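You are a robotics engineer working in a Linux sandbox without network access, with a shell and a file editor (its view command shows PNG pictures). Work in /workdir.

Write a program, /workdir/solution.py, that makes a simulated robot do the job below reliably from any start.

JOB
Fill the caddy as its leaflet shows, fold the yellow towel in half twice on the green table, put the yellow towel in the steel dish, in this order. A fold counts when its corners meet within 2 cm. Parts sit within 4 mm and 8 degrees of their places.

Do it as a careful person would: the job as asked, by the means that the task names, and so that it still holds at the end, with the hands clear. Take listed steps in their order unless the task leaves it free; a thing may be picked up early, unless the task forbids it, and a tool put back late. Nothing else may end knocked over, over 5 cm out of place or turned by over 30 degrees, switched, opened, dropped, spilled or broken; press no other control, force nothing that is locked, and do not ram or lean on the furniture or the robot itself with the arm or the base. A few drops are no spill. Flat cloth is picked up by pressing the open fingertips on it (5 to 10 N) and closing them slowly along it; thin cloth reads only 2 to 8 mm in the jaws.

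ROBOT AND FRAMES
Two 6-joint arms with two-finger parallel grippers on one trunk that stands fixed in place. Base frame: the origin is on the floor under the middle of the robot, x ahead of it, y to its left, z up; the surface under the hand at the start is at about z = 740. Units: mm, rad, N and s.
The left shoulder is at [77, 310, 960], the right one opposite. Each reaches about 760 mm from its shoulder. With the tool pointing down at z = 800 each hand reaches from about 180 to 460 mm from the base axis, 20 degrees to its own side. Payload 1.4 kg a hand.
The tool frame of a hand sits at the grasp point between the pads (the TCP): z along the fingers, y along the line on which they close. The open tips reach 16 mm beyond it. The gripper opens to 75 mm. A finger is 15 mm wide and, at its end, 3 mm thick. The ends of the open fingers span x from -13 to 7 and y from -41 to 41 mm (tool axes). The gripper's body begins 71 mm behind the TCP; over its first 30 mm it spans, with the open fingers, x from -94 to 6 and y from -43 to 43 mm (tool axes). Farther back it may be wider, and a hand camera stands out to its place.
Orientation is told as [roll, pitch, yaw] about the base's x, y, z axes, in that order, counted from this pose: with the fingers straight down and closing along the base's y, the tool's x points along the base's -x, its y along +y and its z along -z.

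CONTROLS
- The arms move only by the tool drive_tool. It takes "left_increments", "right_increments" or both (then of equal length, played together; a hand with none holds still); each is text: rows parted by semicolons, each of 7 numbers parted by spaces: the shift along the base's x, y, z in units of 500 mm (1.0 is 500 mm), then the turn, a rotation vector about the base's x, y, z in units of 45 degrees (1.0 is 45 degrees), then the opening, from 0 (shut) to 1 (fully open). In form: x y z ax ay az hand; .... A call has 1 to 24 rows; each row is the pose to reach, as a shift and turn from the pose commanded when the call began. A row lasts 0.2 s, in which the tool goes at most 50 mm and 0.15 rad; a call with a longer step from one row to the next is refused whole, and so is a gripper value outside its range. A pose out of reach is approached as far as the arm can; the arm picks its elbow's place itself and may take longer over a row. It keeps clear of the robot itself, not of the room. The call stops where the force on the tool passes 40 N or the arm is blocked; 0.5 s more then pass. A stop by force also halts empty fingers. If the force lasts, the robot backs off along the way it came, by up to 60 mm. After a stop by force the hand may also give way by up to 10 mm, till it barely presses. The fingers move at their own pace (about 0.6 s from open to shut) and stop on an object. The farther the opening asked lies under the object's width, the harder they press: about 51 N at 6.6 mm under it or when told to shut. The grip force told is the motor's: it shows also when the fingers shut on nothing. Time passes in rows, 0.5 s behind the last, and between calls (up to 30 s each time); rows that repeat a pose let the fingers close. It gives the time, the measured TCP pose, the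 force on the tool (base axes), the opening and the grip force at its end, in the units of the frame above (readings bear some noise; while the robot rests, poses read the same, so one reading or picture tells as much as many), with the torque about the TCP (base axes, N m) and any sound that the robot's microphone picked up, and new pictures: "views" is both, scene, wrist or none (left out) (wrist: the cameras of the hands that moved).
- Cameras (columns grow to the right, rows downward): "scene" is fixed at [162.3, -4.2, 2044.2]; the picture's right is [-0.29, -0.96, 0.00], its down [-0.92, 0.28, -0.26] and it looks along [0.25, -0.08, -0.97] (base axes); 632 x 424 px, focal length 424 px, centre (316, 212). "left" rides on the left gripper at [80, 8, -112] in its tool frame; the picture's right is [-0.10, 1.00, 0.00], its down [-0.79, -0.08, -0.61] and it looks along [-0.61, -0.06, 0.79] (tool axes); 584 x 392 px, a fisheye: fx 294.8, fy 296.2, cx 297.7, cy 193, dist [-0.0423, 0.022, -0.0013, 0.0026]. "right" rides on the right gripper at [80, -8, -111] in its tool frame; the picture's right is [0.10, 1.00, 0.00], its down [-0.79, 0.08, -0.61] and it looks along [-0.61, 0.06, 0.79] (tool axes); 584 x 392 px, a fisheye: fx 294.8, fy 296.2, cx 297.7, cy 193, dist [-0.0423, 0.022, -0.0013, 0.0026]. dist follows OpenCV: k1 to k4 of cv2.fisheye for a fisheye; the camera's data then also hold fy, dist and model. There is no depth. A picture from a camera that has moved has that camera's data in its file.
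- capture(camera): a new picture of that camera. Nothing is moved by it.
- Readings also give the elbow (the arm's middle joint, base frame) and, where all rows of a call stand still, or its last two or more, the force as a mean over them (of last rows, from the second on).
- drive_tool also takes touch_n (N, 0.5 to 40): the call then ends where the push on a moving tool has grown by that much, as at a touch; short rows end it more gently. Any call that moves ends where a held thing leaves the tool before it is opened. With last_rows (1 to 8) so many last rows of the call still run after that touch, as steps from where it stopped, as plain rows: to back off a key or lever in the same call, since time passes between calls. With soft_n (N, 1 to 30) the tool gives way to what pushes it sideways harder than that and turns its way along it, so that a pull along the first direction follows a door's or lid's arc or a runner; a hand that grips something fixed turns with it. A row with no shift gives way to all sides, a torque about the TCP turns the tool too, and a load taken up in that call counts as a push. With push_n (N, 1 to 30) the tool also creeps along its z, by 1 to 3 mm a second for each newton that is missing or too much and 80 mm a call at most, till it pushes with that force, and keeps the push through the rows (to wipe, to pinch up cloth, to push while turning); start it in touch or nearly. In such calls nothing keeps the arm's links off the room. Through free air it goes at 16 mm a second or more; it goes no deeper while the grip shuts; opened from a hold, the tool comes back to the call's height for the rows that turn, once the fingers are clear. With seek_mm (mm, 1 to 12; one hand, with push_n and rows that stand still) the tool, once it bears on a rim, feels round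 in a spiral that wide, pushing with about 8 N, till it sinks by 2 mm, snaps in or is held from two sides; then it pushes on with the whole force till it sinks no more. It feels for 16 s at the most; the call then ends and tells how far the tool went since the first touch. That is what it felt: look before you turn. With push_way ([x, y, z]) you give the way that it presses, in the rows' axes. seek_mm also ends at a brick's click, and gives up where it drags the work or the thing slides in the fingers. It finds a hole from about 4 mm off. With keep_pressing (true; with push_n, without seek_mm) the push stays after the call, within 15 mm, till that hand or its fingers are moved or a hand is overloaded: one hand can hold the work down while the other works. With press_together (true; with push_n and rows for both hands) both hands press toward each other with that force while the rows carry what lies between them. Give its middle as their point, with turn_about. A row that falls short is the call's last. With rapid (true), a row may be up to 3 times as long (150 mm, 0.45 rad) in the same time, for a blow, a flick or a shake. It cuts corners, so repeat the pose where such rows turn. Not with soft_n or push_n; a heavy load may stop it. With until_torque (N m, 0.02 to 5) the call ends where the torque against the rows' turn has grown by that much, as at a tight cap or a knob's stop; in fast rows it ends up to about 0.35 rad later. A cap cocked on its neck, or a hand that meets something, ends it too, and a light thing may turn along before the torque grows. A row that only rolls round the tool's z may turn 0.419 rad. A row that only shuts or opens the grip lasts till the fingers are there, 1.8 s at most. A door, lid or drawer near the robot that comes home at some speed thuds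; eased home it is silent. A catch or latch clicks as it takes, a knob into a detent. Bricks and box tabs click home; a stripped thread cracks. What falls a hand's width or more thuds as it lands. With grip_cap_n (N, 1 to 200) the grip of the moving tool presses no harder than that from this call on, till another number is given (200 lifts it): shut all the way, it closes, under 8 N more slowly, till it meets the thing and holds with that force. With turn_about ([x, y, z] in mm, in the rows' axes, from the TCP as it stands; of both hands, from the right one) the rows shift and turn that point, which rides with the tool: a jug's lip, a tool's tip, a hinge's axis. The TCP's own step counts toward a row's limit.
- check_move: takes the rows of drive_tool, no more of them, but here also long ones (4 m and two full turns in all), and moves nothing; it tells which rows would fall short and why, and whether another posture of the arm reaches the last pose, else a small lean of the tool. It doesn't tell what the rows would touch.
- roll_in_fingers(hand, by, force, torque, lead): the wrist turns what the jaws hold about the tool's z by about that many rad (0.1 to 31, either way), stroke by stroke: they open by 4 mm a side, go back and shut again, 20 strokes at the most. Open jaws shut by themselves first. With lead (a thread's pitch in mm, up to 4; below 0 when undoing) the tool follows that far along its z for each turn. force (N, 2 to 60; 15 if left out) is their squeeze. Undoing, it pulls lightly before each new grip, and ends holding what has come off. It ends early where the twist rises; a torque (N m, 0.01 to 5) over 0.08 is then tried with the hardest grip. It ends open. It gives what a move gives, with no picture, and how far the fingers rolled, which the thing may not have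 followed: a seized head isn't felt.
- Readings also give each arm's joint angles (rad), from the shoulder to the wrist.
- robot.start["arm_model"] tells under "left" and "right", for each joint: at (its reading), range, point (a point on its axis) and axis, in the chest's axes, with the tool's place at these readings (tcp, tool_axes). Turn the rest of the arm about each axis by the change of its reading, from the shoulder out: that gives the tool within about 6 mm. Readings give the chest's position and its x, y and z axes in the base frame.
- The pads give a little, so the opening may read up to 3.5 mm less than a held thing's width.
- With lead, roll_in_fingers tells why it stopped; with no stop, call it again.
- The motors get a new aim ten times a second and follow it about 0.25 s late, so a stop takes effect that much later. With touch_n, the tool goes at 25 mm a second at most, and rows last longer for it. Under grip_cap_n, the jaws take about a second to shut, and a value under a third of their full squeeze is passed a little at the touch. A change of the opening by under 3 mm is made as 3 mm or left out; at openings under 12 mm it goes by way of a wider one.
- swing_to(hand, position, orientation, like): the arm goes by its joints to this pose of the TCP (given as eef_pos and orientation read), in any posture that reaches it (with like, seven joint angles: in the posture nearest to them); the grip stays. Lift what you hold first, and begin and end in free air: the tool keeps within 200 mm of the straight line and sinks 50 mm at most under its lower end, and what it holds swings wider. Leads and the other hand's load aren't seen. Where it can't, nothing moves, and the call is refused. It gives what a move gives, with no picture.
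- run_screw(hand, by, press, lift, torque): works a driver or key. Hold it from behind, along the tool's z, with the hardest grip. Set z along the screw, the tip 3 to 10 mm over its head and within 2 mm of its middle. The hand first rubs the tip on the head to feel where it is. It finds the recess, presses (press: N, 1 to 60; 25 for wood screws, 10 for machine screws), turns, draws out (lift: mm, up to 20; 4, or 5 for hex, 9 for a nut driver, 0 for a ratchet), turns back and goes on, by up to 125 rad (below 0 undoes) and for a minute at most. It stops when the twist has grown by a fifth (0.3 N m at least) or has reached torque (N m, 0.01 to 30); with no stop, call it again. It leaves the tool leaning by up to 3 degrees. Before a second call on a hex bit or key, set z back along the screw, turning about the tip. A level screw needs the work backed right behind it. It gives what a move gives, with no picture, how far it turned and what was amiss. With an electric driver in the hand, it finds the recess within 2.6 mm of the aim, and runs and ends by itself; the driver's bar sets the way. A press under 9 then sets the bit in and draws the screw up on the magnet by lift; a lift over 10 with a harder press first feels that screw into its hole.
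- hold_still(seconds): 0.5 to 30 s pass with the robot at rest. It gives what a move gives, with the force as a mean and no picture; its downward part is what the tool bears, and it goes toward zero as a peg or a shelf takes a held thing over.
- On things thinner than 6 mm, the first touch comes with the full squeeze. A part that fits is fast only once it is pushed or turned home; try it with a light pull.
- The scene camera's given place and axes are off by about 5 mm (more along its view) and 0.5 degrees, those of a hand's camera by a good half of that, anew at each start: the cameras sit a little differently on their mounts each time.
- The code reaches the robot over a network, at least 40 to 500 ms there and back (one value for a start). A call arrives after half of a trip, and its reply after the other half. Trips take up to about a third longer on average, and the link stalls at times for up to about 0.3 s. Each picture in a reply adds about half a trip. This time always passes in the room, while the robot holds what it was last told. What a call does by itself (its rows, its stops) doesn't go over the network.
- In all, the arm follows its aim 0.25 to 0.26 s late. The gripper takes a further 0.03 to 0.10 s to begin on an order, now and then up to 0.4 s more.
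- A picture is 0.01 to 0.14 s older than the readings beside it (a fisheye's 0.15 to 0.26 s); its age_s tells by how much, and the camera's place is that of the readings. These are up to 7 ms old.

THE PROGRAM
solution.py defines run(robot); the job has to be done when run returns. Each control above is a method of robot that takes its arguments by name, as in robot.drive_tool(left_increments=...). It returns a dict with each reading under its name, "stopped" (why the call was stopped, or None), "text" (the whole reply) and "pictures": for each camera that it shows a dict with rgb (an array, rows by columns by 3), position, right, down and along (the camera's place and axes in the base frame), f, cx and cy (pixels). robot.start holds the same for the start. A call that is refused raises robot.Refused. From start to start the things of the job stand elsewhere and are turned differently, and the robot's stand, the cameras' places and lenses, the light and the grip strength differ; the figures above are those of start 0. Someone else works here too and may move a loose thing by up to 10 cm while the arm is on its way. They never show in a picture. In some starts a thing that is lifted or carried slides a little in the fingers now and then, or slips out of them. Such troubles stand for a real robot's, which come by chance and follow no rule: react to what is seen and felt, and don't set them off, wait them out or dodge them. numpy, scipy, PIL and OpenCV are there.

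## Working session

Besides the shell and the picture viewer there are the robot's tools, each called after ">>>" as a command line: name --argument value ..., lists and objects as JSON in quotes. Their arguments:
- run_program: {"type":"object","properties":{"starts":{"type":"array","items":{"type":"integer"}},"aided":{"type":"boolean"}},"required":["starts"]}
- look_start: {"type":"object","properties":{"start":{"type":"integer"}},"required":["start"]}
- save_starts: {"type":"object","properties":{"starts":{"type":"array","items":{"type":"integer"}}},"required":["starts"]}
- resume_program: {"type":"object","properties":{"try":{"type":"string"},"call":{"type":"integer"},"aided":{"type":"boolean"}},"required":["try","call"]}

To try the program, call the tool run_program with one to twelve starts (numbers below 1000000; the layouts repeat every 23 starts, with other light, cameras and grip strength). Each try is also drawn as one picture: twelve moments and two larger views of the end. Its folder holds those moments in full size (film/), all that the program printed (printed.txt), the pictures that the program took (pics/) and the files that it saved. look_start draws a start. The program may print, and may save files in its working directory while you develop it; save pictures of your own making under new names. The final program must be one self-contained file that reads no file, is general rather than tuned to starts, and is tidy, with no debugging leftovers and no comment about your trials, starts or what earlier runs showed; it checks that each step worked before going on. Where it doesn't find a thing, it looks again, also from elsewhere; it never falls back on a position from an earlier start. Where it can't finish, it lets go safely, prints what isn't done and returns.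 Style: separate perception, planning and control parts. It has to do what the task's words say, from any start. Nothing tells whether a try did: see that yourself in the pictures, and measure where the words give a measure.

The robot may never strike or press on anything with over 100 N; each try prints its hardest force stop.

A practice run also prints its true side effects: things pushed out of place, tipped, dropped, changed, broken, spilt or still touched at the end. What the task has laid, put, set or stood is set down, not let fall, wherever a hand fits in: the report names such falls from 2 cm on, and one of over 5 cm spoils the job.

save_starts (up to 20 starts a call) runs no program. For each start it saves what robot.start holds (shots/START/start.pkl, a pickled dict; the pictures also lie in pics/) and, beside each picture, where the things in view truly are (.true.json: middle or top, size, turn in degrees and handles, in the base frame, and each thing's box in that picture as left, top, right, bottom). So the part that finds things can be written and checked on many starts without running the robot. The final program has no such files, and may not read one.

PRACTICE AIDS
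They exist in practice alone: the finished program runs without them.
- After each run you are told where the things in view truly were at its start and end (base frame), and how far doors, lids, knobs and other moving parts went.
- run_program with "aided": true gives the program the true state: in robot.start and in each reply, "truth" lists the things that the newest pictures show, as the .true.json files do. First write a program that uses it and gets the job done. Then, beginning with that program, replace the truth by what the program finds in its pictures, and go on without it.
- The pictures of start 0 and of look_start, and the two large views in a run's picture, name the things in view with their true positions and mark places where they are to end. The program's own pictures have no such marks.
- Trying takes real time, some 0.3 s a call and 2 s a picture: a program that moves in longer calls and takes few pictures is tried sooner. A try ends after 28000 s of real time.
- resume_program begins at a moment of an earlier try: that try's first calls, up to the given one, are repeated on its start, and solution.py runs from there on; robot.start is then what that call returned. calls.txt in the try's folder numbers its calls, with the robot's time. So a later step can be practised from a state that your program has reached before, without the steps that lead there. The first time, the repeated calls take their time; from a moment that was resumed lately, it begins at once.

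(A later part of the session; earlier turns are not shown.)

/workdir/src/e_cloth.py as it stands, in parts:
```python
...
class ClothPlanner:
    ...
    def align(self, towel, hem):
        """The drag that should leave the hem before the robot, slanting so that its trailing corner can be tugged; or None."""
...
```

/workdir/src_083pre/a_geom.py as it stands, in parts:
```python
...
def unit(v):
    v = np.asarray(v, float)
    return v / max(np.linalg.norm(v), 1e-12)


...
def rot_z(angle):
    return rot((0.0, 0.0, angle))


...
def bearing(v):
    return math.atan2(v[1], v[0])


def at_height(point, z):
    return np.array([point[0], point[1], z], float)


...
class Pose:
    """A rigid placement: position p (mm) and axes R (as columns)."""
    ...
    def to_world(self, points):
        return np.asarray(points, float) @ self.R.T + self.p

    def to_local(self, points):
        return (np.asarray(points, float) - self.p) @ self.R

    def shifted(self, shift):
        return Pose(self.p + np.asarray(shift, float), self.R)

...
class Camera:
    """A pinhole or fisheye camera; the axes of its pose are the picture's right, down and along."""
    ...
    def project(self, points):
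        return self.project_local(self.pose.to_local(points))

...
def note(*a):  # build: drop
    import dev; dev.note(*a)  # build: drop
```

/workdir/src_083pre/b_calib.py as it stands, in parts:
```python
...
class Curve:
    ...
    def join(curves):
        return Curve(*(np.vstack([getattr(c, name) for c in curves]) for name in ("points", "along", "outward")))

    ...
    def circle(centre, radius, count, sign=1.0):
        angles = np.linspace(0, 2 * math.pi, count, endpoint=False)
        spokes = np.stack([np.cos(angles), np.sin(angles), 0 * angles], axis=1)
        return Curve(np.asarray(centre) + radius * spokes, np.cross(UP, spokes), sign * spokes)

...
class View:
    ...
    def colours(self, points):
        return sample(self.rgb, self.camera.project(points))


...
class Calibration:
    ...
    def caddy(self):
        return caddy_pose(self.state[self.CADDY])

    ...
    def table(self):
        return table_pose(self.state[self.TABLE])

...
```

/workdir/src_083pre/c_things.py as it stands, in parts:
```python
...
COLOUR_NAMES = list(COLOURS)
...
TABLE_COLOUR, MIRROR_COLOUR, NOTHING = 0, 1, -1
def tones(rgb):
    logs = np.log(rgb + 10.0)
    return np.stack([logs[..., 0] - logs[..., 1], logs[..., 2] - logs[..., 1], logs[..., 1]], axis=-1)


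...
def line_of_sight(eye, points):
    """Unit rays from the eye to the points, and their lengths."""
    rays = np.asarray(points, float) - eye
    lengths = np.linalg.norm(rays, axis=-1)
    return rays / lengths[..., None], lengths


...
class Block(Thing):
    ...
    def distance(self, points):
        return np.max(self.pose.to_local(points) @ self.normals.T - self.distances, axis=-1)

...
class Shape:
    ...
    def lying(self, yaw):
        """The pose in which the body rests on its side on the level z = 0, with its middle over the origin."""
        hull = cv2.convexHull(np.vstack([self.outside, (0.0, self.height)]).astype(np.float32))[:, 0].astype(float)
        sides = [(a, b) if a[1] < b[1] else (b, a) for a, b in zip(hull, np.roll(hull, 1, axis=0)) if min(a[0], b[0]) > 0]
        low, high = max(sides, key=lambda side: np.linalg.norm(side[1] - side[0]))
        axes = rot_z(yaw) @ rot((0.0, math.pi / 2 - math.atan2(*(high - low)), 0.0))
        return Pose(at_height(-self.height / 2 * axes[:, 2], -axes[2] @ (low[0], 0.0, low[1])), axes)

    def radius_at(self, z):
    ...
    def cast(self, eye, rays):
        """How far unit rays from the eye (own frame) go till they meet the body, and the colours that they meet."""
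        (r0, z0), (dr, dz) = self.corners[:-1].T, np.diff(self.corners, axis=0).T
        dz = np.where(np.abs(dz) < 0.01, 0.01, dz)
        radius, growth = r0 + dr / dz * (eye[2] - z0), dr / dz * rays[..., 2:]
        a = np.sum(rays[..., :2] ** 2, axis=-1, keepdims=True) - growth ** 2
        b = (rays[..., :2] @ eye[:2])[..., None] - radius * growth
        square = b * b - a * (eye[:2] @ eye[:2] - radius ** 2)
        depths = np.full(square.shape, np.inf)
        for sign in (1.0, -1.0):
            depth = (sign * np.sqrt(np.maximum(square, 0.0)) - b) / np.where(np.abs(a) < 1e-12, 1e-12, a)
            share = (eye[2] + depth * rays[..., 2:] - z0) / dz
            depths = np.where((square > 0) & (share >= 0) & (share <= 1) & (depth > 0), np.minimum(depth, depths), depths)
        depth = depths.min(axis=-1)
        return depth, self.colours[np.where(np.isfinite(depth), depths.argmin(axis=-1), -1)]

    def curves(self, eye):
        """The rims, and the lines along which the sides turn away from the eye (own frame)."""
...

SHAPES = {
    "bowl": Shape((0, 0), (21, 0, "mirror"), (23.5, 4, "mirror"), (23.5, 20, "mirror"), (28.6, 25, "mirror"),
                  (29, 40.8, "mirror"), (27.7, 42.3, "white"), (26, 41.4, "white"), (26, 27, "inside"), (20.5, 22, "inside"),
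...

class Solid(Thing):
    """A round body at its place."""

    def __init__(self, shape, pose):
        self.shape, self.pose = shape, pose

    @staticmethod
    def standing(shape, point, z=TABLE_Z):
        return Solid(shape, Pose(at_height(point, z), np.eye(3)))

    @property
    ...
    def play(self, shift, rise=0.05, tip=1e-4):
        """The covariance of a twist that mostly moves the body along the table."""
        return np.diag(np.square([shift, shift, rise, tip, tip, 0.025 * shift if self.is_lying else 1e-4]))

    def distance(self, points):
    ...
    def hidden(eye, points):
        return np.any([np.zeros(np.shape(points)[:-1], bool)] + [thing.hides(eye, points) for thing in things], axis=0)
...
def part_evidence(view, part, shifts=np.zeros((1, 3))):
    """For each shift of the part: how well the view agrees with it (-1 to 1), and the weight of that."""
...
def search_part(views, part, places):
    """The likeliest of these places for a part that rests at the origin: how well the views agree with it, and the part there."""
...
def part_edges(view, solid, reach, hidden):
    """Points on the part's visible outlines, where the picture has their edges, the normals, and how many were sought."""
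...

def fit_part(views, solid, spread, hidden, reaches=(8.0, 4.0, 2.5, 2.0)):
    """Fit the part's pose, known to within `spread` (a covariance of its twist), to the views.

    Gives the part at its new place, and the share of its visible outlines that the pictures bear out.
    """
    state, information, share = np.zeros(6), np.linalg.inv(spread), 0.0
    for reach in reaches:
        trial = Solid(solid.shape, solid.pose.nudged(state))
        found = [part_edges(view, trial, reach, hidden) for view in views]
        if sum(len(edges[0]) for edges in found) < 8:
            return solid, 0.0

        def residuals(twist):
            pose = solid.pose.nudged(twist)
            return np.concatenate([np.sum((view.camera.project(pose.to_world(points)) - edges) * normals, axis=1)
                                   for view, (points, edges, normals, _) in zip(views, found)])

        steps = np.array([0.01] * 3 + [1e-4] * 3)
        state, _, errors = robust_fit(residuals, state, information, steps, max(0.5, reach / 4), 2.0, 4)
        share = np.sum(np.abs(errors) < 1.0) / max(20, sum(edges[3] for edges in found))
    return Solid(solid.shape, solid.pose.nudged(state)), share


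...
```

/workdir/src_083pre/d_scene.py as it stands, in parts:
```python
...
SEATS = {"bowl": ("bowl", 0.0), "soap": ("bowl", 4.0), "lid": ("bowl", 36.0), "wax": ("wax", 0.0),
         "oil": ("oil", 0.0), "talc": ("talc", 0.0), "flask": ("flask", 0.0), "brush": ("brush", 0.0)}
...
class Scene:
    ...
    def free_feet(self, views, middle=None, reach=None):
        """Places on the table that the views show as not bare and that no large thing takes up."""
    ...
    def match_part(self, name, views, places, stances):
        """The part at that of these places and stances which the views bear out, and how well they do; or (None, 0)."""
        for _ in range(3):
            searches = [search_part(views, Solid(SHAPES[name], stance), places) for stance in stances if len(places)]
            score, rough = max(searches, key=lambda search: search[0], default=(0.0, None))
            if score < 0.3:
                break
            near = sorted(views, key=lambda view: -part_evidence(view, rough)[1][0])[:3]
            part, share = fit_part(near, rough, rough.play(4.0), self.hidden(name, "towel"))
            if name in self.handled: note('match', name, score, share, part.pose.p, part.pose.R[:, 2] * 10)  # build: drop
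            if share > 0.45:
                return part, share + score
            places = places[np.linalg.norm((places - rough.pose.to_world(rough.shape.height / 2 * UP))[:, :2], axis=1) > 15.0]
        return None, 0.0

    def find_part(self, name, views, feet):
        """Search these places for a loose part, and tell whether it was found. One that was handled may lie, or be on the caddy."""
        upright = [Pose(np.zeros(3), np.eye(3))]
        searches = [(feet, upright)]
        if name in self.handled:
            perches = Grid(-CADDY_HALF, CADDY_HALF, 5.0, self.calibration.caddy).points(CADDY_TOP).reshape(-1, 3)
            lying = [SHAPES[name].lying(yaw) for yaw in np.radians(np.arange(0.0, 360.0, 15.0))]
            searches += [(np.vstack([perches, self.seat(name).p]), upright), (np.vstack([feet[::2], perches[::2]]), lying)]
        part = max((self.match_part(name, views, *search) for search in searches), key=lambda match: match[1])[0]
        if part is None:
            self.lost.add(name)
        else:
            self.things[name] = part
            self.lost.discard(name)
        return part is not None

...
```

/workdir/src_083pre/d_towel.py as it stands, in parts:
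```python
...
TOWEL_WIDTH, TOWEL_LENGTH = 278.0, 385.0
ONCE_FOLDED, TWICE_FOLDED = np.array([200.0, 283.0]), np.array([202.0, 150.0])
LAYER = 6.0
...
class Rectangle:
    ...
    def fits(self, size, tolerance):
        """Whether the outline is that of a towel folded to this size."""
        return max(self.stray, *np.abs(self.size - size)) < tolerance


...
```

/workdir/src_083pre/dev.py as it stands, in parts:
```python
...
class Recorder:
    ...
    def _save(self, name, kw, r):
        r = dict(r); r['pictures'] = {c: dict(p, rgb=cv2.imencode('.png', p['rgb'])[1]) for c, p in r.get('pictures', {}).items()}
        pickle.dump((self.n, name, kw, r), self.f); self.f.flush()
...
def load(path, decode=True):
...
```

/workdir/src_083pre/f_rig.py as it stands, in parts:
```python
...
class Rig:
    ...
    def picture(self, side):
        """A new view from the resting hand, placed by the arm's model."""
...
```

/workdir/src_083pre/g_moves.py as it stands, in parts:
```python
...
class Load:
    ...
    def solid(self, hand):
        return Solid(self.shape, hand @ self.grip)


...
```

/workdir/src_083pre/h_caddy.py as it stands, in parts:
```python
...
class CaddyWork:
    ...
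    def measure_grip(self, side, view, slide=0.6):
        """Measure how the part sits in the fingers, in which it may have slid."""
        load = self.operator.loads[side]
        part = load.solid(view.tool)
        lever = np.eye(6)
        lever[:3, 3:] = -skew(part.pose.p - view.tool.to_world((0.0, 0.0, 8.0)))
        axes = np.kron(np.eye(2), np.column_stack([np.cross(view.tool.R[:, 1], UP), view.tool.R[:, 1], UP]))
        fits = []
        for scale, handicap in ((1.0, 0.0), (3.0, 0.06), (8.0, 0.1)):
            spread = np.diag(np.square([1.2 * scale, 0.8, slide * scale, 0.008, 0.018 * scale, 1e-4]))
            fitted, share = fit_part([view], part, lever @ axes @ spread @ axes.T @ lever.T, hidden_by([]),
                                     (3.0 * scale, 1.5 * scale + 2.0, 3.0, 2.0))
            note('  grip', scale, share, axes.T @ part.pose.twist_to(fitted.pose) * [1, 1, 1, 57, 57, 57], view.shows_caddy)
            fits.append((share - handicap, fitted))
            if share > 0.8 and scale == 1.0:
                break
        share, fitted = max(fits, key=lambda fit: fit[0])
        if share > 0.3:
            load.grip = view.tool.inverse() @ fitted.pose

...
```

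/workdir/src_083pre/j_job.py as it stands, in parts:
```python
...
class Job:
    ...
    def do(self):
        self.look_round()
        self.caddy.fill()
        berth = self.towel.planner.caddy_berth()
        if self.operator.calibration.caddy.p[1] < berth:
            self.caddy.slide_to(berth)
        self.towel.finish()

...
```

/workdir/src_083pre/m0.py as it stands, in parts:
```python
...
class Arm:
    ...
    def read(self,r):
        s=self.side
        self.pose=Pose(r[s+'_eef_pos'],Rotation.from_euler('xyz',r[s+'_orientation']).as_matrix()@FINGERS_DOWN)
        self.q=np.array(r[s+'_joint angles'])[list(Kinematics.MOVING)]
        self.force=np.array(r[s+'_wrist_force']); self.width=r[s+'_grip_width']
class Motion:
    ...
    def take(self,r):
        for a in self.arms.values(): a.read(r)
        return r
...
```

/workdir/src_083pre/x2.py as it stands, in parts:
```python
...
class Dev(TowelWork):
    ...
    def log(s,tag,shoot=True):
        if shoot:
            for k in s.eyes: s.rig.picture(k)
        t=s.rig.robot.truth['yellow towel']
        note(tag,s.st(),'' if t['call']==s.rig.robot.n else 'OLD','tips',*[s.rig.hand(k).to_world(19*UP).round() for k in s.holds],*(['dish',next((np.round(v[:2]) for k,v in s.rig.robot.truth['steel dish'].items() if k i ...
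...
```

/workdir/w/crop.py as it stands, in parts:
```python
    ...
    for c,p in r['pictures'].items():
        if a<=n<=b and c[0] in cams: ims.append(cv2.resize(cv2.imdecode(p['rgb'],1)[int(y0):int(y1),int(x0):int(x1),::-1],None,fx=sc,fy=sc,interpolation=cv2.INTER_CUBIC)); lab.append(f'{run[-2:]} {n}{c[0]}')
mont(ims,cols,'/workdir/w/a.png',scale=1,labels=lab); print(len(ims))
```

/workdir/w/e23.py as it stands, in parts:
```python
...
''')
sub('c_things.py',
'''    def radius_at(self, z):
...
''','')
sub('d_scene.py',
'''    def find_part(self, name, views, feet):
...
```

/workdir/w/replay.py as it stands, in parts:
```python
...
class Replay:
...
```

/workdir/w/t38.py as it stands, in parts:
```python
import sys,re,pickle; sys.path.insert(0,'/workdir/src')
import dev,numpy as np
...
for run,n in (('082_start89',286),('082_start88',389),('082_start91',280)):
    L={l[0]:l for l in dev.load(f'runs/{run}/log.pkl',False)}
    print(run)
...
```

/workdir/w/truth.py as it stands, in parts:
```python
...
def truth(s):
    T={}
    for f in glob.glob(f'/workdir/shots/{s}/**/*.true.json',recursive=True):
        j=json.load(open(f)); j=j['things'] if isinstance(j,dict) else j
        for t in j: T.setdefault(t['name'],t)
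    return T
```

```bash
cd /workdir; cat > w/t40.py <<'E'
import sys,pickle; sys.path.insert(0,'/workdir/src')
import dev,numpy as np,cv2
from x2 import *
tiles=[]
for run,ns in (('082_start84',(39,42,46,50)),('082_start87',(34,39)),('076_start74',(41,46))):
    L=dev.load(f'runs/{run}/log.pkl',False); got=0
    for n,name,kw,r in L:
        if name=='capture' and ns[0]-3<=n<=ns[-1]+3:
            t=[t for t in r.get('truth') or [] if 'bowl' in t['name']]
            for c,p in r['pictures'].items():
                im=cv2.imdecode(p['rgb'],1)[...,::-1].copy()
                print(run,n,c,[{k:v for k,v in x.items() if k not in('name',)} for x in t][:1] if not got else [x.get('centre') for x in t]); got=1
                if t:
                    p=dict(p,rgb=im); q=Camera(p).project(np.array(t[0]['centre'],float)[None])[0].astype(int)
                    big=cv2.copyMakeBorder(im,80,80,80,80,0); tile=big[q[1]+20:q[1]+140,q[0]+20:q[0]+140]
                    if tile.shape[:2]==(120,120):
                        tile=cv2.resize(tile,None,fx=3,fy=3,interpolation=cv2.INTER_CUBIC); cv2.putText(tile,f'{run[-2:]} {n}',(3,14),0,.5,(0,0,255),1); tiles.append(tile)
while len(tiles)%4: tiles.append(tiles[0]*0)
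cv2.imwrite('w/a.png',np.vstack([np.hstack(tiles[i:i+4]) for i in range(0,len(tiles),4)]))
E
python w/t40.py | cut -c1-420
```

```text
082_start84 39 left [{'centre': [342.0, 19.0, 767.0], 'size': [58.0, 57.0, 42.0], 'yaw': -90.0, 'tilt': 77, 'foot_top_z': [729.0, 805.0]}]
082_start84 42 left [[342.0, 19.0, 767.0]]
082_start84 46 left [[342.0, 19.0, 767.0], [502.0, 383.0, 753.0]]
082_start84 50 right [[342.0, 19.0, 767.0], [502.0, 383.0, 753.0]]
082_start87 34 left [{'centre': [378.0, 450.0, 767.0], 'size': [58.0, 57.0, 42.0], 'yaw': -4.0, 'tilt': 77, 'foot_top_z': [734.0, 799.0]}]
082_start87 39 right [[378.0, 450.0, 767.0], [554.0, 477.0, 753.0]]
076_start74 42 left [{'centre': [349.0, 178.0, 785.0], 'size': [58.0, 57.0, 42.0], 'yaw': -79.0, 'tilt': 0, 'foot_top_z': [764.0, 806.0]}]
076_start74 46 right [[349.0, 178.0, 785.0], [548.0, -47.0, 753.0]]
```

View /workdir/w/a.png

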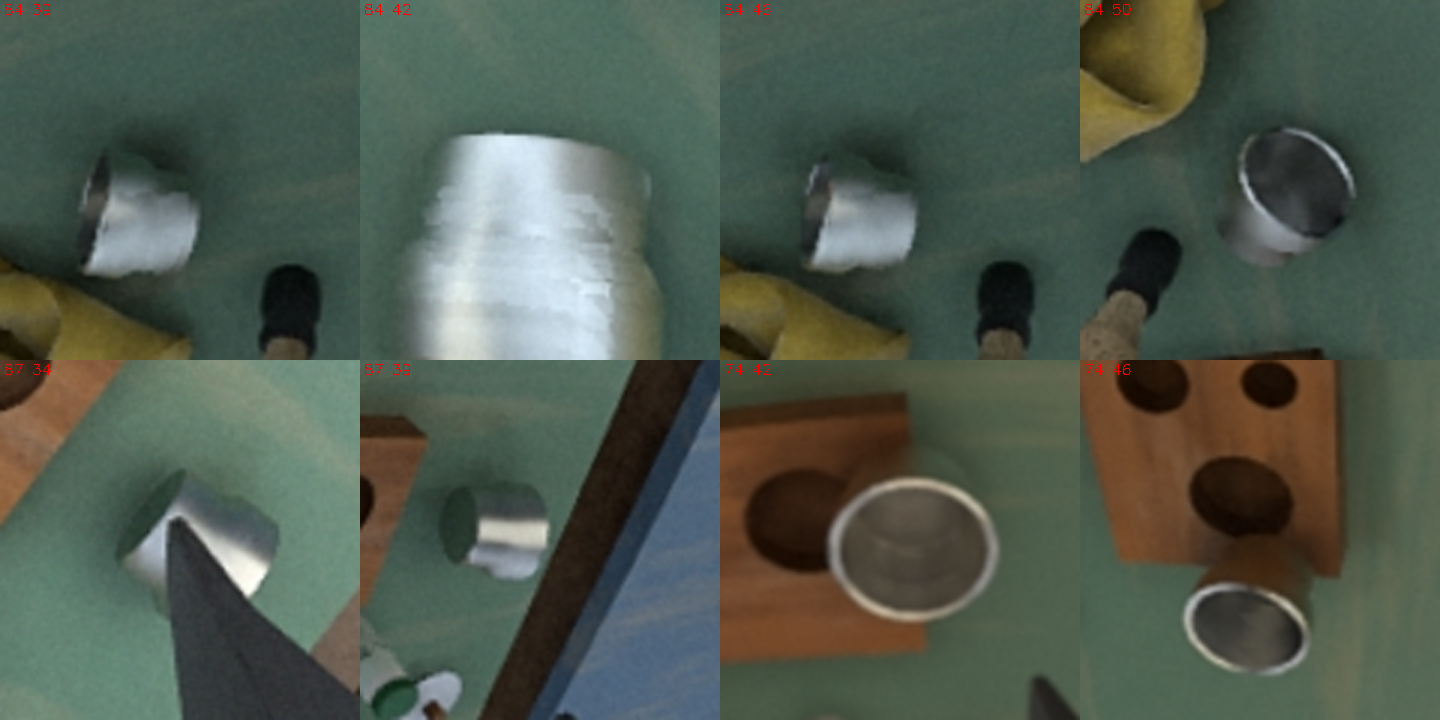

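```bash
cd /workdir; python - <<'E'
import sys
sys.path.insert(0,'w'); from sub import sub
sub('c_things.py','''        return depth, self.colours[np.where(np.isfinite(depth), depths.argmin(axis=-1), -1)]
''','''        return depth, self.colours_at(eye, rays, depth, np.where(np.isfinite(depth), depths.argmin(axis=-1), -1))

    def colours_at(self, eye, rays, depth, stretches):
        return self.colours[stretches]
''',
'''        axes = rot_z(yaw) @ rot((0.0, math.pi / 2 - math.atan2(*(high - low)), 0.0))
        return Pose(at_height(-self.height / 2 * axes[:, 2], -axes[2] @ (low[0], 0.0, low[1])), axes)
''','''        axes = rot_z(yaw) @ rot((0.0, math.atan2(*(high - low)) - math.pi / 2, 0.0))
        return Pose(at_height(-self.height / 2 * axes[:, 2], -axes[2] @ (-low[0], 0.0, low[1])), axes)
''',
'''SHAPES = {
''','''class LyingShape(Shape):
    """A round body on its side: where it is polished, it mirrors the bright room as well as the table."""

    def __init__(self, shape):
        vars(self).update(vars(shape))

    def colours_at(self, eye, rays, depth, stretches):
        spokes = (eye + rays * np.where(stretches < 0, 0.0, depth)[..., None]) * (1.0, 1.0, 0.0)
        slopes = np.arctan2(*np.diff(self.corners, axis=0).T)[stretches][..., None]
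        normals = np.cos(slopes) * line_of_sight(np.zeros(3), spokes)[0] - np.sin(slopes) * UP
        mirrored = rays - 2.0 * np.sum(rays * normals, axis=-1, keepdims=True) * normals
        bright = (self.colours[stretches] == MIRROR_COLOUR) & (mirrored @ self.lying(0.0).R[2] > 0.0)
        return np.where(bright, COLOUR_NAMES.index("steel"), self.colours[stretches])


SHAPES = {
''',
'''

class Solid(Thing):''','''LYING_SHAPES = {name: LyingShape(shape) for name, shape in SHAPES.items()}


class Solid(Thing):''')
sub('d_scene.py','''            searches = [search_part(views, Solid(SHAPES[name], stance), places) for stance in stances if len(places)]
''','''            searches = [search_part(views, stance, places) for stance in stances if len(places)]
''',
'''        upright = [Pose(np.zeros(3), np.eye(3))]
''','''        upright = [Solid.standing(SHAPES[name], np.zeros(3), 0.0)]
''',
'''            lying = [SHAPES[name].lying(yaw) for yaw in np.radians(np.arange(0.0, 360.0, 15.0))]
''','''            lying = [Solid(LYING_SHAPES[name], SHAPES[name].lying(yaw)) for yaw in np.radians(np.arange(0.0, 360.0, 15.0))]
            for key in {"dish", "leaflet"} & set(self.things):
                feet = feet[self.things[key].distance(feet + 5.0 * UP) > 45.0]
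''')
sub('d_towel.py','np.array([200.0, 283.0]), np.array([202.0, 150.0])','np.array([200.0, 287.0]), np.array([202.0, 152.0])')
E
cat > w/t41.py <<'E'
import sys,os,time; sys.path.insert(0,'/workdir/w'); sys.path.insert(0,'/workdir/src')
from replay import *
import x2,j_job,traceback
os.makedirs('/tmp/r'+sys.argv[1],exist_ok=True); os.chdir('/tmp/r'+sys.argv[1]); open('dbg.txt','w')
R=Replay(sys.argv[1],0,int(sys.argv[2])); t=time.time()
try: j_job.run(R)
except End as e: print('end',e)
print(time.time()-t); print(open('dbg.txt').read()[-1500:])
E
(python w/t41.py 082_start84 43 > w/o1.txt 2>&1 & python w/t41.py 082_start87 40 > w/o2.txt 2>&1; wait); cat w/o1.txt w/o2.txt
```

```text
Trying again: the left hand has not arrived.
Trying again: the bowl has slipped out of the fingers.
end 38: drive_tool vs logged hold_still
8.697105169296265
20 == bowl left 7 20.3
24 sight bowl 0.86 [327.6 448.8 740.6] [328.1 448.9 740. ] True
27 gripped bowl 56.8 [-0.5 -0.3  0.3]
29   grip 1.0 0.54 [ 1.2 -0.4  0.2 -0.1 -0.4  0. ] True
29   grip 3.0 0.54 [ 0.8 -0.4  0.5 -0.1 -0.2  0. ] True
29   grip 8.0 0.53 [ 0.3 -0.4  0.8 -0.1  0.  -0. ] True
29 place bowl 0.0 69.66 18.0
31 TROUBLE the left hand has not arrived
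32 place bowl 0.0 69.66 18.0
35 TROUBLE the bowl has slipped out of the fingers

Trying again: the bowl has slipped out of the fingers.
end 41
9.85262942314148
20 == bowl left 7 21.0
24 sight bowl 0.82 [371.9 482.5 740.5] [372.2 482.2 740. ] True
26 gripped bowl 56.3 [-1.  -0.9 -0.1]
28   grip 1.0 0.57 [ 1.   0.   0.2 -0.  -0.9 -0. ] True
28   grip 3.0 0.55 [ 0.6  0.   0.6 -0.1 -0.7 -0. ] True
28   grip 8.0 0.55 [-0.4  0.   1.3 -0.1 -0.2 -0. ] True
28 place bowl 0.0 69.66 18.0
29 cut stopped in row 10 (left hand): the held thing left the tool; the commanded pose is now the measured one []
29 TROUBLE the bowl has slipped out of the fingers
31 renew left [-1.  -0.7  1.4  0.2 -0.2 -0.3]
32 renewed left [-0.8 -0.6  0.7  0.1 -0.  -0.3] None
34 match bowl 0.31 0.29 [438.7 371.3 761.9] [2.2 9.5 2.4]
39 match bowl 0.45 0.51 [366.5 437.7 761.9] [0.4 9.7 2.4]
39 == bowl left 23 61.9
```

```bash
cd /workdir; cat > w/t41.py <<'E'
import sys,os,time; sys.path.insert(0,'/workdir/w'); sys.path.insert(0,'/workdir/src')
from replay import *
from x2 import *
import j_job,traceback
run=sys.argv[1]; ns=list(map(int,sys.argv[3:]))
os.makedirs('/tmp/r'+run,exist_ok=True); os.chdir('/tmp/r'+run); open('dbg.txt','w')
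R=Replay(run,0,int(sys.argv[2])); job=j_job.Job(R)
try: job.do()
except End as e: print('end',e)
op=job.operator; sc=op.scene; sc.handled.add('bowl'); sc.things.pop('bowl',None)
print('frame',np.array(R.truth['wooden caddy']['centre'])[:2]-sc.calibration.caddy.p[:2])
views=[]; tiles=[]
for n in ns:
    R.n=n-1; R.last_=10**9; op.rig.take(R.L[n-1][3]); op.rig.at_rest=True; side=R.L[n][2]['camera']
    v=op.rig.picture(side); sc.align(v); views.append(v)
    t=[t for t in R.L[n][3]['truth'] if 'bowl' in t['name']][0]; c=np.array(t['centre'])
    for vs in ([v],views[:]):
        t0=time.time(); ok=sc.find_part('bowl',vs,sc.free_feet(vs,at_height(c,740)+(40,-30,0),170.))
        p=sc.things.get('bowl') if ok else None
        print(n,len(vs),ok,p and (p.pose.to_world(21*UP)-c).round(1),p and round(math.degrees(bearing(p.pose.R[:,2]))),'yaw',t['yaw'],round(time.time()-t0,1))
    p=sc.things.get('bowl')
    if p:
        f,share=fit_part([v],p,p.play(4.,1.,.005),sc.hidden('bowl','towel')); print('   refit',round(share,2),(f.pose.to_world(21*UP)-c).round(1))
        im=cv2.resize(np.nan_to_num(v.rgb).clip(0,255).astype(np.uint8)[...,::-1],None,fx=3,fy=3,interpolation=cv2.INTER_CUBIC)
        for q in v.camera.project(f.pose.to_world(f.shape.curves(f.pose.to_local(v.camera.pose.p)).points))[::2]: cv2.circle(im,tuple(map(int,q*3+1)),0,(0,0,255),-1)
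        pts,e,_,_=part_edges(v,f,2.,sc.hidden('bowl','towel'))
        for q in e: cv2.circle(im,tuple(map(int,q*3+1)),1,(255,255,0),-1)
        q=(v.camera.project(f.pose.to_world(21*UP)[None])[0]*3).astype(int); tiles.append(cv2.copyMakeBorder(im,200,200,200,200,0)[q[1]:q[1]+400,q[0]:q[0]+400])
if tiles: cv2.imwrite(f'/workdir/w/b{run[-2:]}.png',np.hstack(tiles))
print(''.join(l for l in open('dbg.txt') if 'match' in l))
E
(python w/t41.py 082_start84 35 39 42 46 50 > w/o1.txt 2>&1 & python w/t41.py 082_start87 29 34 39 > w/o2.txt 2>&1; wait); cat w/o1.txt w/o2.txt; python -c "
import cv2,numpy as np
a,b=cv2.imread('w/b84.png'),cv2.imread('w/b87.png'); w=max(a.shape[1],b.shape[1])
cv2.imwrite('w/a.png',np.vstack([np.pad(x,((0,0),(0,w-x.shape[1]),(0,0))) for x in (a,b)]))"
```

```text
Trying again: the left hand has not arrived.
Trying again: the bowl has slipped out of the fingers.
end 36
frame [13.3 -0.2]
39 1 True [-15.    1.1  -0.2] -15 yaw -90.0 0.3
39 1 True [-15.    1.1  -0.2] -15 yaw -90.0 0.2
   refit 0.32 [-16.5   0.9  -0.2]
42 1 False None None yaw -90.0 0.8
42 2 False None None yaw -90.0 1.5
   refit 0.18 [-14.7   0.8  -0.2]
46 1 False None None yaw -90.0 0.7
46 3 False None None yaw -90.0 2.1
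   refit 0.38 [-16.2   2.3  -0.2]
50 1 True [-13.2  -0.3  -0.2] -128 yaw -90.0 0.2
50 4 False None None yaw -90.0 2.8
   refit 0.52 [-12.4  -0.5  -0.2]
39 match bowl 0.5 0.53 [307.3  25.2 761.9] [ 9.4 -2.5  2.4]
39 match bowl 0.5 0.53 [307.3  25.2 761.9] [ 9.4 -2.5  2.4]
42 match bowl 0.31 0.11 [332.   13.7 740. ] [ 0. -0. 10.]
42 match bowl 0.53 0.1 [345.1  28.8 761.9] [-8.  -5.5  2.4]
42 match bowl 0.45 0.16 [350.4  42.9 761.9] [-6.7 -7.   2.4]
42 match bowl 0.37 0.16 [322.8 -17.8 761.9] [-0.1  9.7  2.4]
42 match bowl 0.51 0.23 [307.8  25.8 761.9] [ 9.3 -3.   2.4]
42 match bowl 0.44 0.12 [327.5  47.  761.9] [ 5.1 -8.3  2.4]
42 match bowl 0.42 0.19 [298.8  35.1 761.9] [ 8.5 -4.7  2.4]
46 match bowl 0.45 0.31 [307.6  23.1 761.9] [ 9.4 -2.4  2.4]
46 match bowl 0.42 0.0 [341.1  38.7 761.9] [-0.  -9.7  2.4]
46 match bowl 0.4 0.32 [332.4  43.  761.9] [-4.8 -8.4  2.4]
46 match bowl 0.54 0.22 [307.6  26.  761.9] [ 9.3 -2.7  2.4]
46 match bowl 0.45 0.13 [330.8  50.2 761.9] [ 2.5 -9.4  2.4]
46 match bowl 0.42 0.21 [299.2  35.6 761.9] [ 8.6 -4.6  2.4]
50 match bowl 0.4 0.51 [319.5   1.1 740. ] [-0. -0. 10.]
50 match bowl 0.56 0.49 [341.4  34.7 761.9] [-6.  -7.6  2.4]
50 match bowl 0.3 0.15 [320.2  23.2 740. ] [ 0.  0. 10.]
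50 match bowl 0.54 0.27 [340.9  38.1 761.9] [-5.6 -8.   2.4]
50 match bowl 0.45 0.15 [313.2  46.3 761.9] [ 7.3 -6.4  2.4]
50 match bowl 0.43 0.12 [303.5  11.3 761.9] [ 9.3 -2.8  2.4]

Trying again: the bowl has slipped out of the fingers.
end 30
frame [ 8.9 -6.4]
34 1 False None None yaw -4.0 0.7
34 1 False None None yaw -4.0 0.6
39 1 True [-15.7  16.8  -0.2] 15 yaw -4.0 0.2
39 2 True [-12.8   6.8  -0.1] 75 yaw -4.0 0.8
   refit 0.67 [-11.    8.2   0.1]
34 match bowl 0.42 0.23 [528.3 450.6 761.9] [-2.6  9.4  2.4]
34 match bowl 0.33 0.0 [536.2 441.8 761.9] [-2.5  9.4  2.4]
34 match bowl 0.31 0.2 [426.5 364.2 761.9] [6.9 6.8 2.4]
34 match bowl 0.42 0.23 [528.3 450.6 761.9] [-2.6  9.4  2.4]
34 match bowl 0.33 0.0 [536.2 441.8 761.9] [-2.5  9.4  2.4]
34 match bowl 0.31 0.2 [426.5 364.2 761.9] [6.9 6.8 2.4]
39 match bowl 0.44 0.57 [342.7 461.4 761.9] [9.4 2.6 2.4]
39 match bowl 0.45 0.37 [341.5 458.4 761.9] [9.3 2.8 2.4]
39 match bowl 0.44 0.51 [359.9 437.1 761.9] [2.6 9.4 2.4]
```

View /workdir/w/a.png

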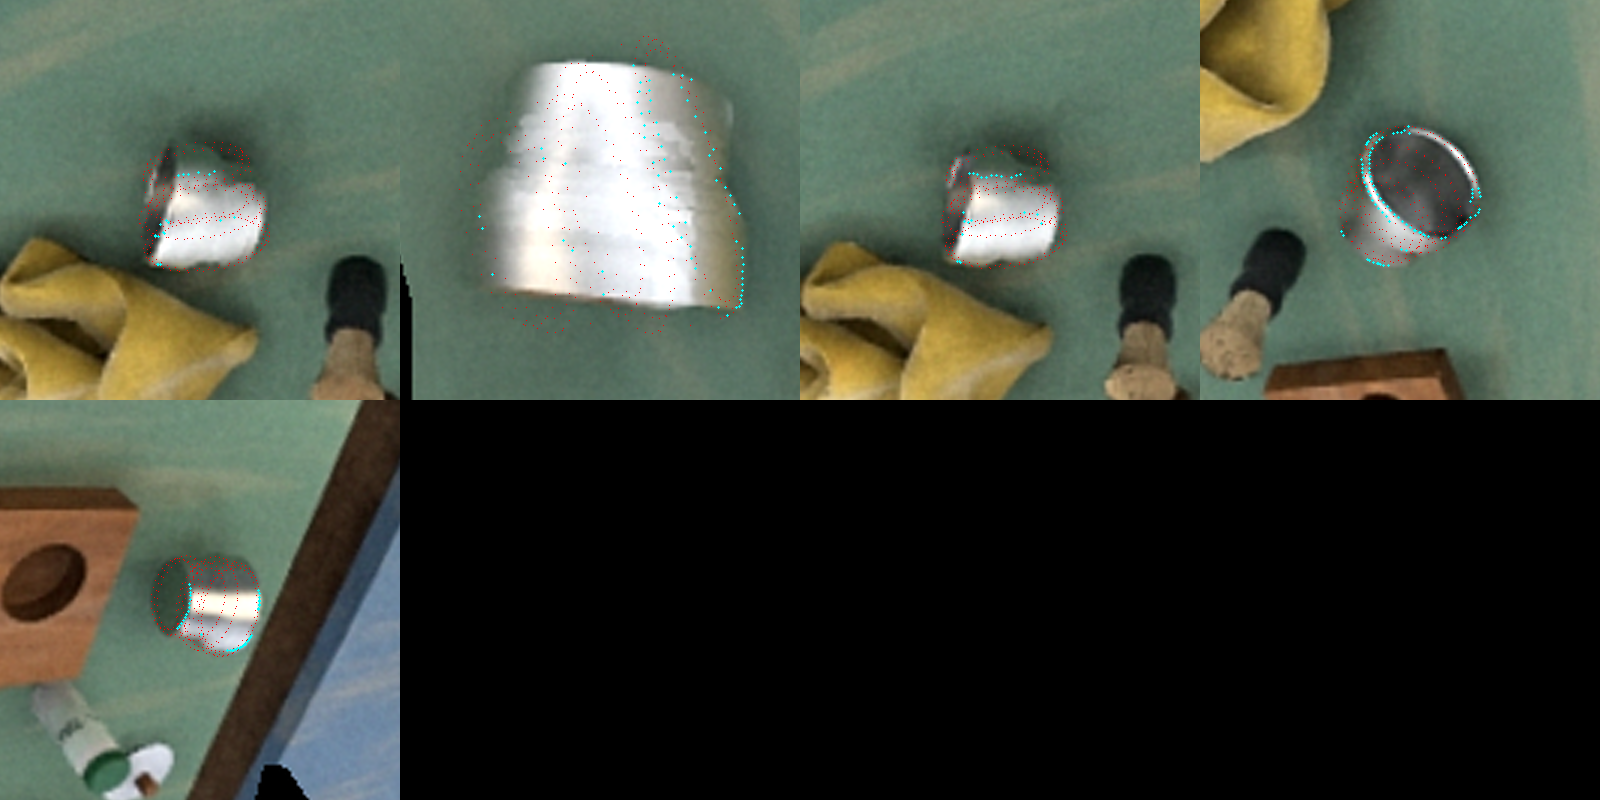

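```bash
cd /workdir; python - <<'E'
import sys
sys.path.insert(0,'w'); from sub import sub
sub('d_scene.py','''            score, rough = max(searches, key=lambda search: search[0], default=(0.0, None))
            if score < 0.3:
                break
            near = sorted(views, key=lambda view: -part_evidence(view, rough)[1][0])[:3]
            part, share = fit_part(near, rough, rough.play(4.0), self.hidden(name, "towel"))
            if name in self.handled: note('match', name, score, share, part.pose.p, part.pose.R[:, 2] * 10)  # build: drop
''','''            fits = []
            for score, rough in sorted(searches, key=lambda search: -search[0])[:16]:
                if score >= 0.3:
                    near = sorted(views, key=lambda view: -part_evidence(view, rough)[1][0])[:3]
                    fits.append((*fit_part(near, rough, rough.play(4.0), self.hidden(name, "towel")), score, rough))
            if not fits:
                break
            part, share, score, rough = max(fits, key=lambda fit: fit[1] + fit[2])
            if name in self.handled: note('match', name, score, share, part.pose.p, part.pose.R[:, 2] * 10, sorted(round(f[1] + f[2], 2) for f in fits)[-5:])  # build: drop
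''')
E
cat > w/t41.sh <<'E'
(python w/t41.py 082_start84 35 39 42 46 50 > w/o1.txt 2>&1 & python w/t41.py 082_start87 29 34 39 > w/o2.txt 2>&1; wait); cat w/o1.txt w/o2.txt | grep -v "^Try\|^$" | sed 's/np.float64//g'; python -c "
import cv2,numpy as np
a,b=cv2.imread('w/b84.png'),cv2.imread('w/b87.png'); w=max(a.shape[1],b.shape[1])
cv2.imwrite('w/a.png',np.vstack([np.pad(x,((0,0),(0,w-x.shape[1]),(0,0))) for x in (a,b)]))"
E
bash w/t41.sh
```

```text
end 36
frame [13.3 -0.2]
39 1 True [-15.    1.1  -0.2] -15 yaw -90.0 0.7
39 1 True [-15.    1.1  -0.2] -15 yaw -90.0 0.6
   refit 0.32 [-16.5   0.9  -0.2]
42 1 False None None yaw -90.0 1.7
42 2 False None None yaw -90.0 3.3
   refit 0.18 [-14.7   0.8  -0.2]
46 1 False None None yaw -90.0 1.6
46 3 False None None yaw -90.0 4.6
   refit 0.38 [-16.2   2.3  -0.2]
50 1 True [-11.9  -0.5  -0.2] -132 yaw -90.0 0.5
50 4 False None None yaw -90.0 5.6
   refit 0.52 [-11.3  -0.8  -0.1]
39 match bowl 0.5 0.53 [307.3  25.2 761.9] [ 9.4 -2.5  2.4] [(0.81), (0.82), (0.84), (0.84), (1.02)]
39 match bowl 0.5 0.53 [307.3  25.2 761.9] [ 9.4 -2.5  2.4] [(0.81), (0.82), (0.84), (0.84), (1.02)]
42 match bowl 0.31 0.11 [332.   13.7 740. ] [ 0. -0. 10.] [(0.42)]
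42 match bowl 0.51 0.26 [345.5  37.2 761.9] [-7.  -6.7  2.4] [(0.65), (0.65), (0.66), (0.67), (0.77)]
42 match bowl 0.36 0.26 [366.1  24.9 761.9] [-9.4 -2.5  2.4] [(0.55), (0.55), (0.56), (0.56), (0.62)]
42 match bowl 0.41 0.15 [339.9 -13.  761.9] [-2.6  9.4  2.4] [(0.54), (0.55), (0.55), (0.56), (0.56)]
42 match bowl 0.51 0.23 [307.8  25.8 761.9] [ 9.3 -3.   2.4] [(0.67), (0.72), (0.72), (0.72), (0.74)]
42 match bowl 0.44 0.17 [319.3  42.9 761.9] [ 7.  -6.7  2.4] [(0.58), (0.6), (0.6), (0.61), (0.61)]
42 match bowl 0.4 0.25 [336.1  42.1 761.9] [-6.5 -7.2  2.4] [(0.57), (0.58), (0.6), (0.61), (0.65)]
46 match bowl 0.43 0.42 [306.9  17.  761.9] [9.7 0.2 2.4] [(0.76), (0.8), (0.8), (0.85), (0.86)]
46 match bowl 0.38 0.34 [324.2  -5.6 761.9] [8.4 4.9 2.4] [(0.63), (0.67), (0.72), (0.72), (0.72)]
46 match bowl 0.4 0.32 [332.4  43.  761.9] [-4.8 -8.4  2.4] [(0.62), (0.63), (0.67), (0.72), (0.72)]
46 match bowl 0.53 0.26 [303.4  31.8 761.9] [ 8.2 -5.2  2.4] [(0.73), (0.73), (0.73), (0.76), (0.79)]
46 match bowl 0.44 0.23 [350.1  29.8 761.9] [-6.4 -7.3  2.4] [(0.57), (0.59), (0.59), (0.61), (0.67)]
46 match bowl 0.44 0.15 [319.5  42.9 761.9] [ 7.  -6.8  2.4] [(0.55), (0.56), (0.57), (0.57), (0.59)]
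50 match bowl 0.4 0.51 [319.5   1.1 740. ] [-0. -0. 10.] [(0.9)]
50 match bowl 0.53 0.54 [343.7  33.7 761.9] [-6.5 -7.2  2.4] [(0.84), (0.85), (0.93), (1.06), (1.08)]
50 match bowl 0.3 0.15 [320.2  23.2 740. ] [ 0.  0. 10.] [(0.45)]
50 match bowl 0.52 0.36 [343.2  35.9 761.9] [-6.4 -7.3  2.4] [(0.77), (0.79), (0.79), (0.81), (0.89)]
50 match bowl 0.41 0.26 [351.2  31.7 761.9] [-7.4 -6.3  2.4] [(0.58), (0.59), (0.61), (0.64), (0.67)]
50 match bowl 0.38 0.3 [336.4  37.4 761.9] [-5.2 -8.2  2.4] [(0.59), (0.59), (0.59), (0.59), (0.67)]
end 30
frame [ 8.9 -6.4]
34 1 True [141.2  16.4  -0.2] 59 yaw -4.0 0.6
34 1 True [141.2  16.4  -0.2] 59 yaw -4.0 0.5
   refit 0.54 [140.5  16.4  -0.2]
39 1 True [-11.    8.2  -0.2] 80 yaw -4.0 0.6
39 2 True [-11.    8.4  -0.1] 86 yaw -4.0 1.0
   refit 0.59 [-11.7   9.4  -0.1]
34 match bowl 0.33 0.5 [508.7 448.9 761.9] [5.  8.3 2.4] [(0.76), (0.77), (0.78), (0.79), (0.83)]
34 match bowl 0.33 0.5 [508.7 448.9 761.9] [5.  8.3 2.4] [(0.76), (0.77), (0.78), (0.79), (0.83)]
39 match bowl 0.42 0.68 [363.5 438.1 761.9] [1.6 9.6 2.4] [(0.79), (0.81), (0.85), (0.99), (1.1)]
39 match bowl 0.45 0.57 [365.7 438.  761.9] [0.6 9.7 2.4] [(0.82), (0.82), (0.85), (1.01), (1.02)]
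```

View /workdir/w/a.png

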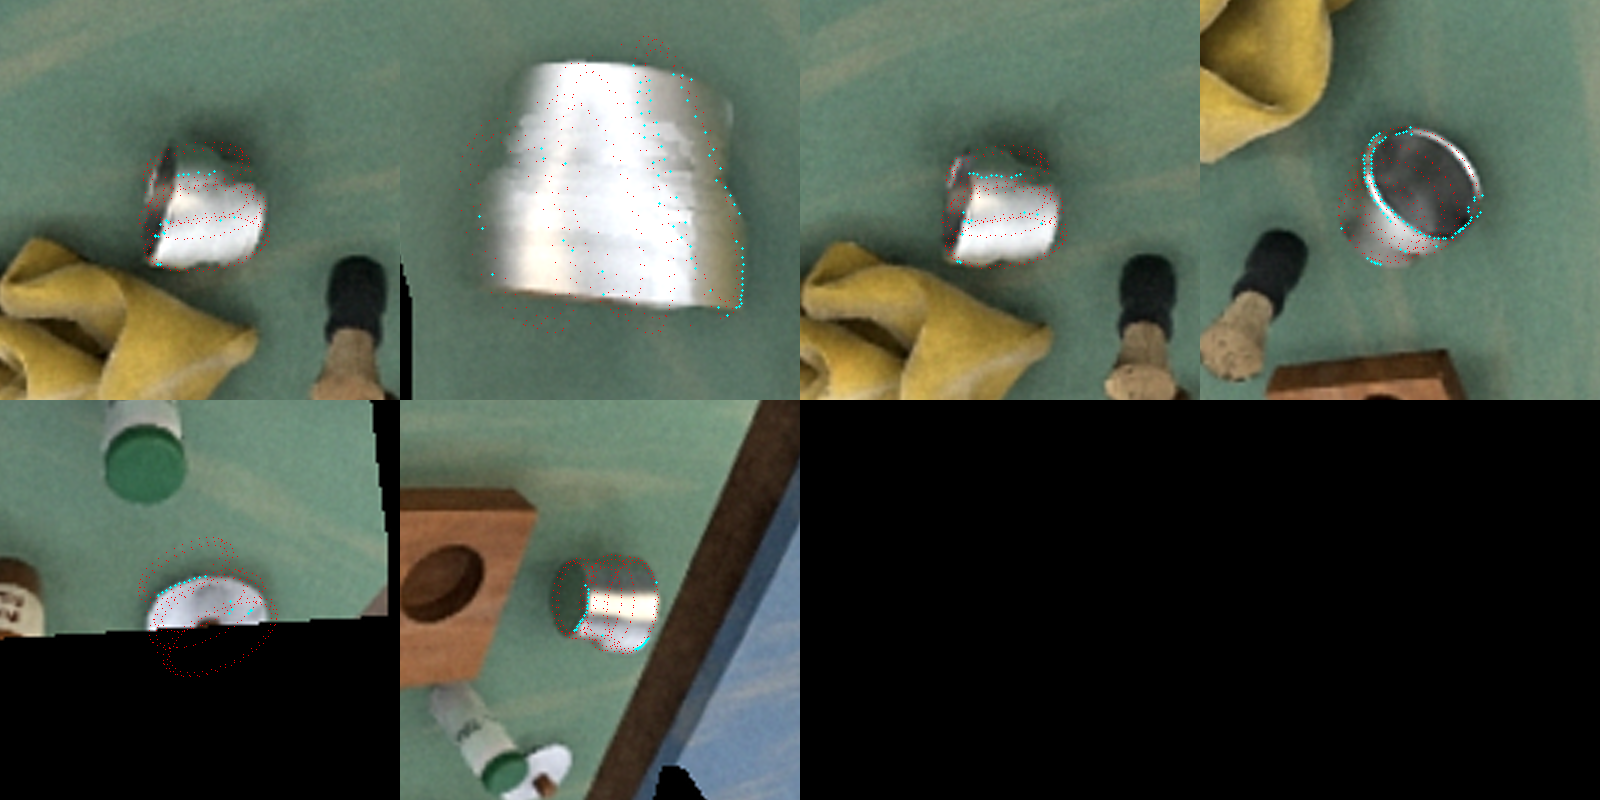

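```bash
cd /workdir; python - <<'E'
import sys
sys.path.insert(0,'w'); from sub import sub
sub('c_things.py','''class LyingShape(Shape):
    """A round body on its side: where it is polished, it mirrors the bright room as well as the table."""

    def __init__(self, shape):
        vars(self).update(vars(shape))
''','''class ShinyShape(Shape):
    """A polished body on its side, in which it mirrors the bright room as well as the table."""

    def __init__(self, shape):
        vars(self).update(vars(shape), up=shape.lying(0.0).R[2])
''',
'(mirrored @ self.lying(0.0).R[2] > 0.0)','(mirrored @ self.up > 0.0)',
'LYING_SHAPES = {name: LyingShape(shape) for name, shape in SHAPES.items()}','LYING_SHAPES = {**SHAPES, "bowl": ShinyShape(SHAPES["bowl"])}',
'''def fit_part(views, solid, spread, hidden, reaches=(8.0, 4.0, 2.5, 2.0)):''','''def fit_shine(views, solid, hidden):
    """Fit a shiny body by where it shows grey, bright outside and dark within; gives it, and the share of the grey that agrees."""
    middle, patches = solid.pose.to_world(solid.shape.height / 2 * UP), []
    for view in views:
        eye = view.camera.pose.p
        across = unit(np.cross(middle - eye, view.camera.pose.R[:, 1]))
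        plane = np.array([across, np.cross(unit(middle - eye), across)])
        points = middle + np.mgrid[-45:46:3, -45:46:3].reshape(2, -1).T @ plane
        points = points[np.isfinite(view.colours(points)[:, 0]) & ~hidden(eye, points)]
        red, blue, light = tones(view.colours(points)).T
        grey = np.clip((red + blue + 0.24) / 0.16, 0.0, 1.0) * (red < 0.15) * (np.abs(blue) < 0.2)
        patches.append((eye, line_of_sight(eye, points)[0], grey, np.clip((light - 4.5) / 0.4, 0.0, 1.0)))

    def share(pose):
        agreeing, total = 0.0, 60.0
        for eye, rays, grey, bright in patches:
            colours = solid.shape.cast(pose.to_local(eye), rays @ pose.R)[1]
            suits = np.where(colours == COLOUR_NAMES.index("inside"), 1.0 - 0.7 * bright, 0.5 + 0.5 * bright)
            agreeing += np.sum((grey * suits)[colours > MIRROR_COLOUR])
            total += np.sum(np.where(colours > MIRROR_COLOUR, 1.0, grey))
        return agreeing / total

    best = (share(solid.pose), solid.pose)
    for size in (4.0, 4.0, 2.0, 2.0, 1.0):
        for x, y, turn in size * np.vstack([np.eye(3), -np.eye(3)]):
            pose = Pose(middle + (x, y, 0.0), rot_z(turn / 30.0)) @ best[1].shifted(-middle)
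            best = max(best, (share(pose), pose), key=lambda fit: fit[0])
    return Solid(solid.shape, best[1]), best[0]


def fit_part(views, solid, spread, hidden, reaches=(8.0, 4.0, 2.5, 2.0)):''',
'''    state, information, share = np.zeros(6), np.linalg.inv(spread), 0.0
''','''    if isinstance(solid.shape, ShinyShape):
        return fit_shine(views, solid, hidden)
    state, information, share = np.zeros(6), np.linalg.inv(spread), 0.0
''')
sub('d_scene.py','''            for key in {"dish", "leaflet"} & set(self.things):
                feet = feet[self.things[key].distance(feet + 5.0 * UP) > 45.0]
''','''            for key in set(self.things) - {name, "towel", "caddy"}:
                feet = feet[self.things[key].distance(feet + 5.0 * UP) > (10.0 if key in SEATS else 45.0)]
''')
E
sed -i 's/pts,e,_,_=part_edges(v,f,2.,sc.hidden(.bowl.,.towel.))/e=[]/' w/t41.py; bash w/t41.sh
```

```text
end 36
frame [13.3 -0.2]
39 1 True [-18.    3.3  -0.2] -17 yaw -90.0 0.5
39 1 True [-18.    3.3  -0.2] -17 yaw -90.0 0.5
   refit 0.54 [-18.    3.3  -0.2]
42 1 True [-11.9   3.3  -0.2] -124 yaw -90.0 0.5
42 2 True [-11.1   5.3  -0.2] -126 yaw -90.0 1.0
   refit 0.63 [-10.1   5.3  -0.2]
46 1 True [-11.2   2.7  -0.2] -118 yaw -90.0 0.5
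46 3 True [-13.9   3.2  -0.2] -120 yaw -90.0 1.4
   refit 0.58 [-14.9   3.2  -0.2]
50 1 True [-12.4   0.6  -0.2] -130 yaw -90.0 0.4
50 4 True [-12.4   1.7  -0.2] -128 yaw -90.0 1.7
   refit 0.64 [-13.4   0.7  -0.2]
39 match bowl 0.5 0.56 [304.5  28.3 761.9] [ 9.3 -2.8  2.4] [np.float32(1.0), np.float32(1.0), np.float32(1.01), np.float32(1.03), np.float32(1.05)]
39 match bowl 0.5 0.56 [304.5  28.3 761.9] [ 9.3 -2.8  2.4] [np.float32(1.0), np.float32(1.0), np.float32(1.01), np.float32(1.03), np.float32(1.05)]
42 match bowl 0.31 0.11 [332.   13.7 740. ] [ 0. -0. 10.] [(0.42)]
42 match bowl 0.51 0.6 [341.3  39.3 761.9] [-5.4 -8.1  2.4] [np.float32(1.02), np.float32(1.06), np.float32(1.09), np.float32(1.1), np.float32(1.11)]
42 match bowl 0.5 0.63 [342.9  40.9 761.9] [-5.7 -7.9  2.4] [np.float32(1.07), np.float32(1.09), np.float32(1.11), np.float32(1.11), np.float32(1.13)]
46 match bowl 0.41 0.58 [340.5  39.7 761.9] [-4.6 -8.6  2.4] [np.float32(0.97), np.float32(0.97), np.float32(0.98), np.float32(0.99), np.float32(0.99)]
46 match bowl 0.51 0.65 [338.3  39.9 761.9] [-4.9 -8.4  2.4] [np.float32(1.13), np.float32(1.13), np.float32(1.14), np.float32(1.15), np.float32(1.16)]
50 match bowl 0.4 0.51 [319.5   1.1 740. ] [-0. -0. 10.] [(0.9)]
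50 match bowl 0.56 0.64 [342.5  35.3 761.9] [-6.2 -7.5  2.4] [np.float32(1.09), np.float32(1.11), np.float32(1.16), np.float32(1.18), np.float32(1.21)]
50 match bowl 0.3 0.15 [320.2  23.2 740. ] [ 0.  0. 10.] [(0.45)]
50 match bowl 0.54 0.67 [342.   36.9 761.9] [-5.9 -7.7  2.4] [np.float32(1.15), np.float32(1.16), np.float32(1.18), np.float32(1.2), np.float32(1.21)]
end 30
frame [ 8.9 -6.4]
34 1 False None None yaw -4.0 0.5
34 1 False None None yaw -4.0 0.5
39 1 True [-8.7  8.6 -0.2] 86 yaw -4.0 0.4
39 2 True [-10.2   8.6  -0.2] 82 yaw -4.0 0.8
   refit 0.63 [-10.2   8.6  -0.2]
34 match bowl 0.3 0.35 [365.  437.  761.9] [-0.   9.7  2.4] [np.float32(0.65)]
34 match bowl 0.3 0.35 [365.  437.  761.9] [-0.   9.7  2.4] [np.float32(0.65)]
39 match bowl 0.42 0.62 [368.  438.2 761.9] [0.6 9.7 2.4] [np.float32(1.01), np.float32(1.02), np.float32(1.04), np.float32(1.04), np.float32(1.04)]
39 match bowl 0.45 0.6 [365.1 438.4 761.9] [1.3 9.6 2.4] [np.float32(0.98), np.float32(0.99), np.float32(1.01), np.float32(1.05), np.float32(1.05)]
```

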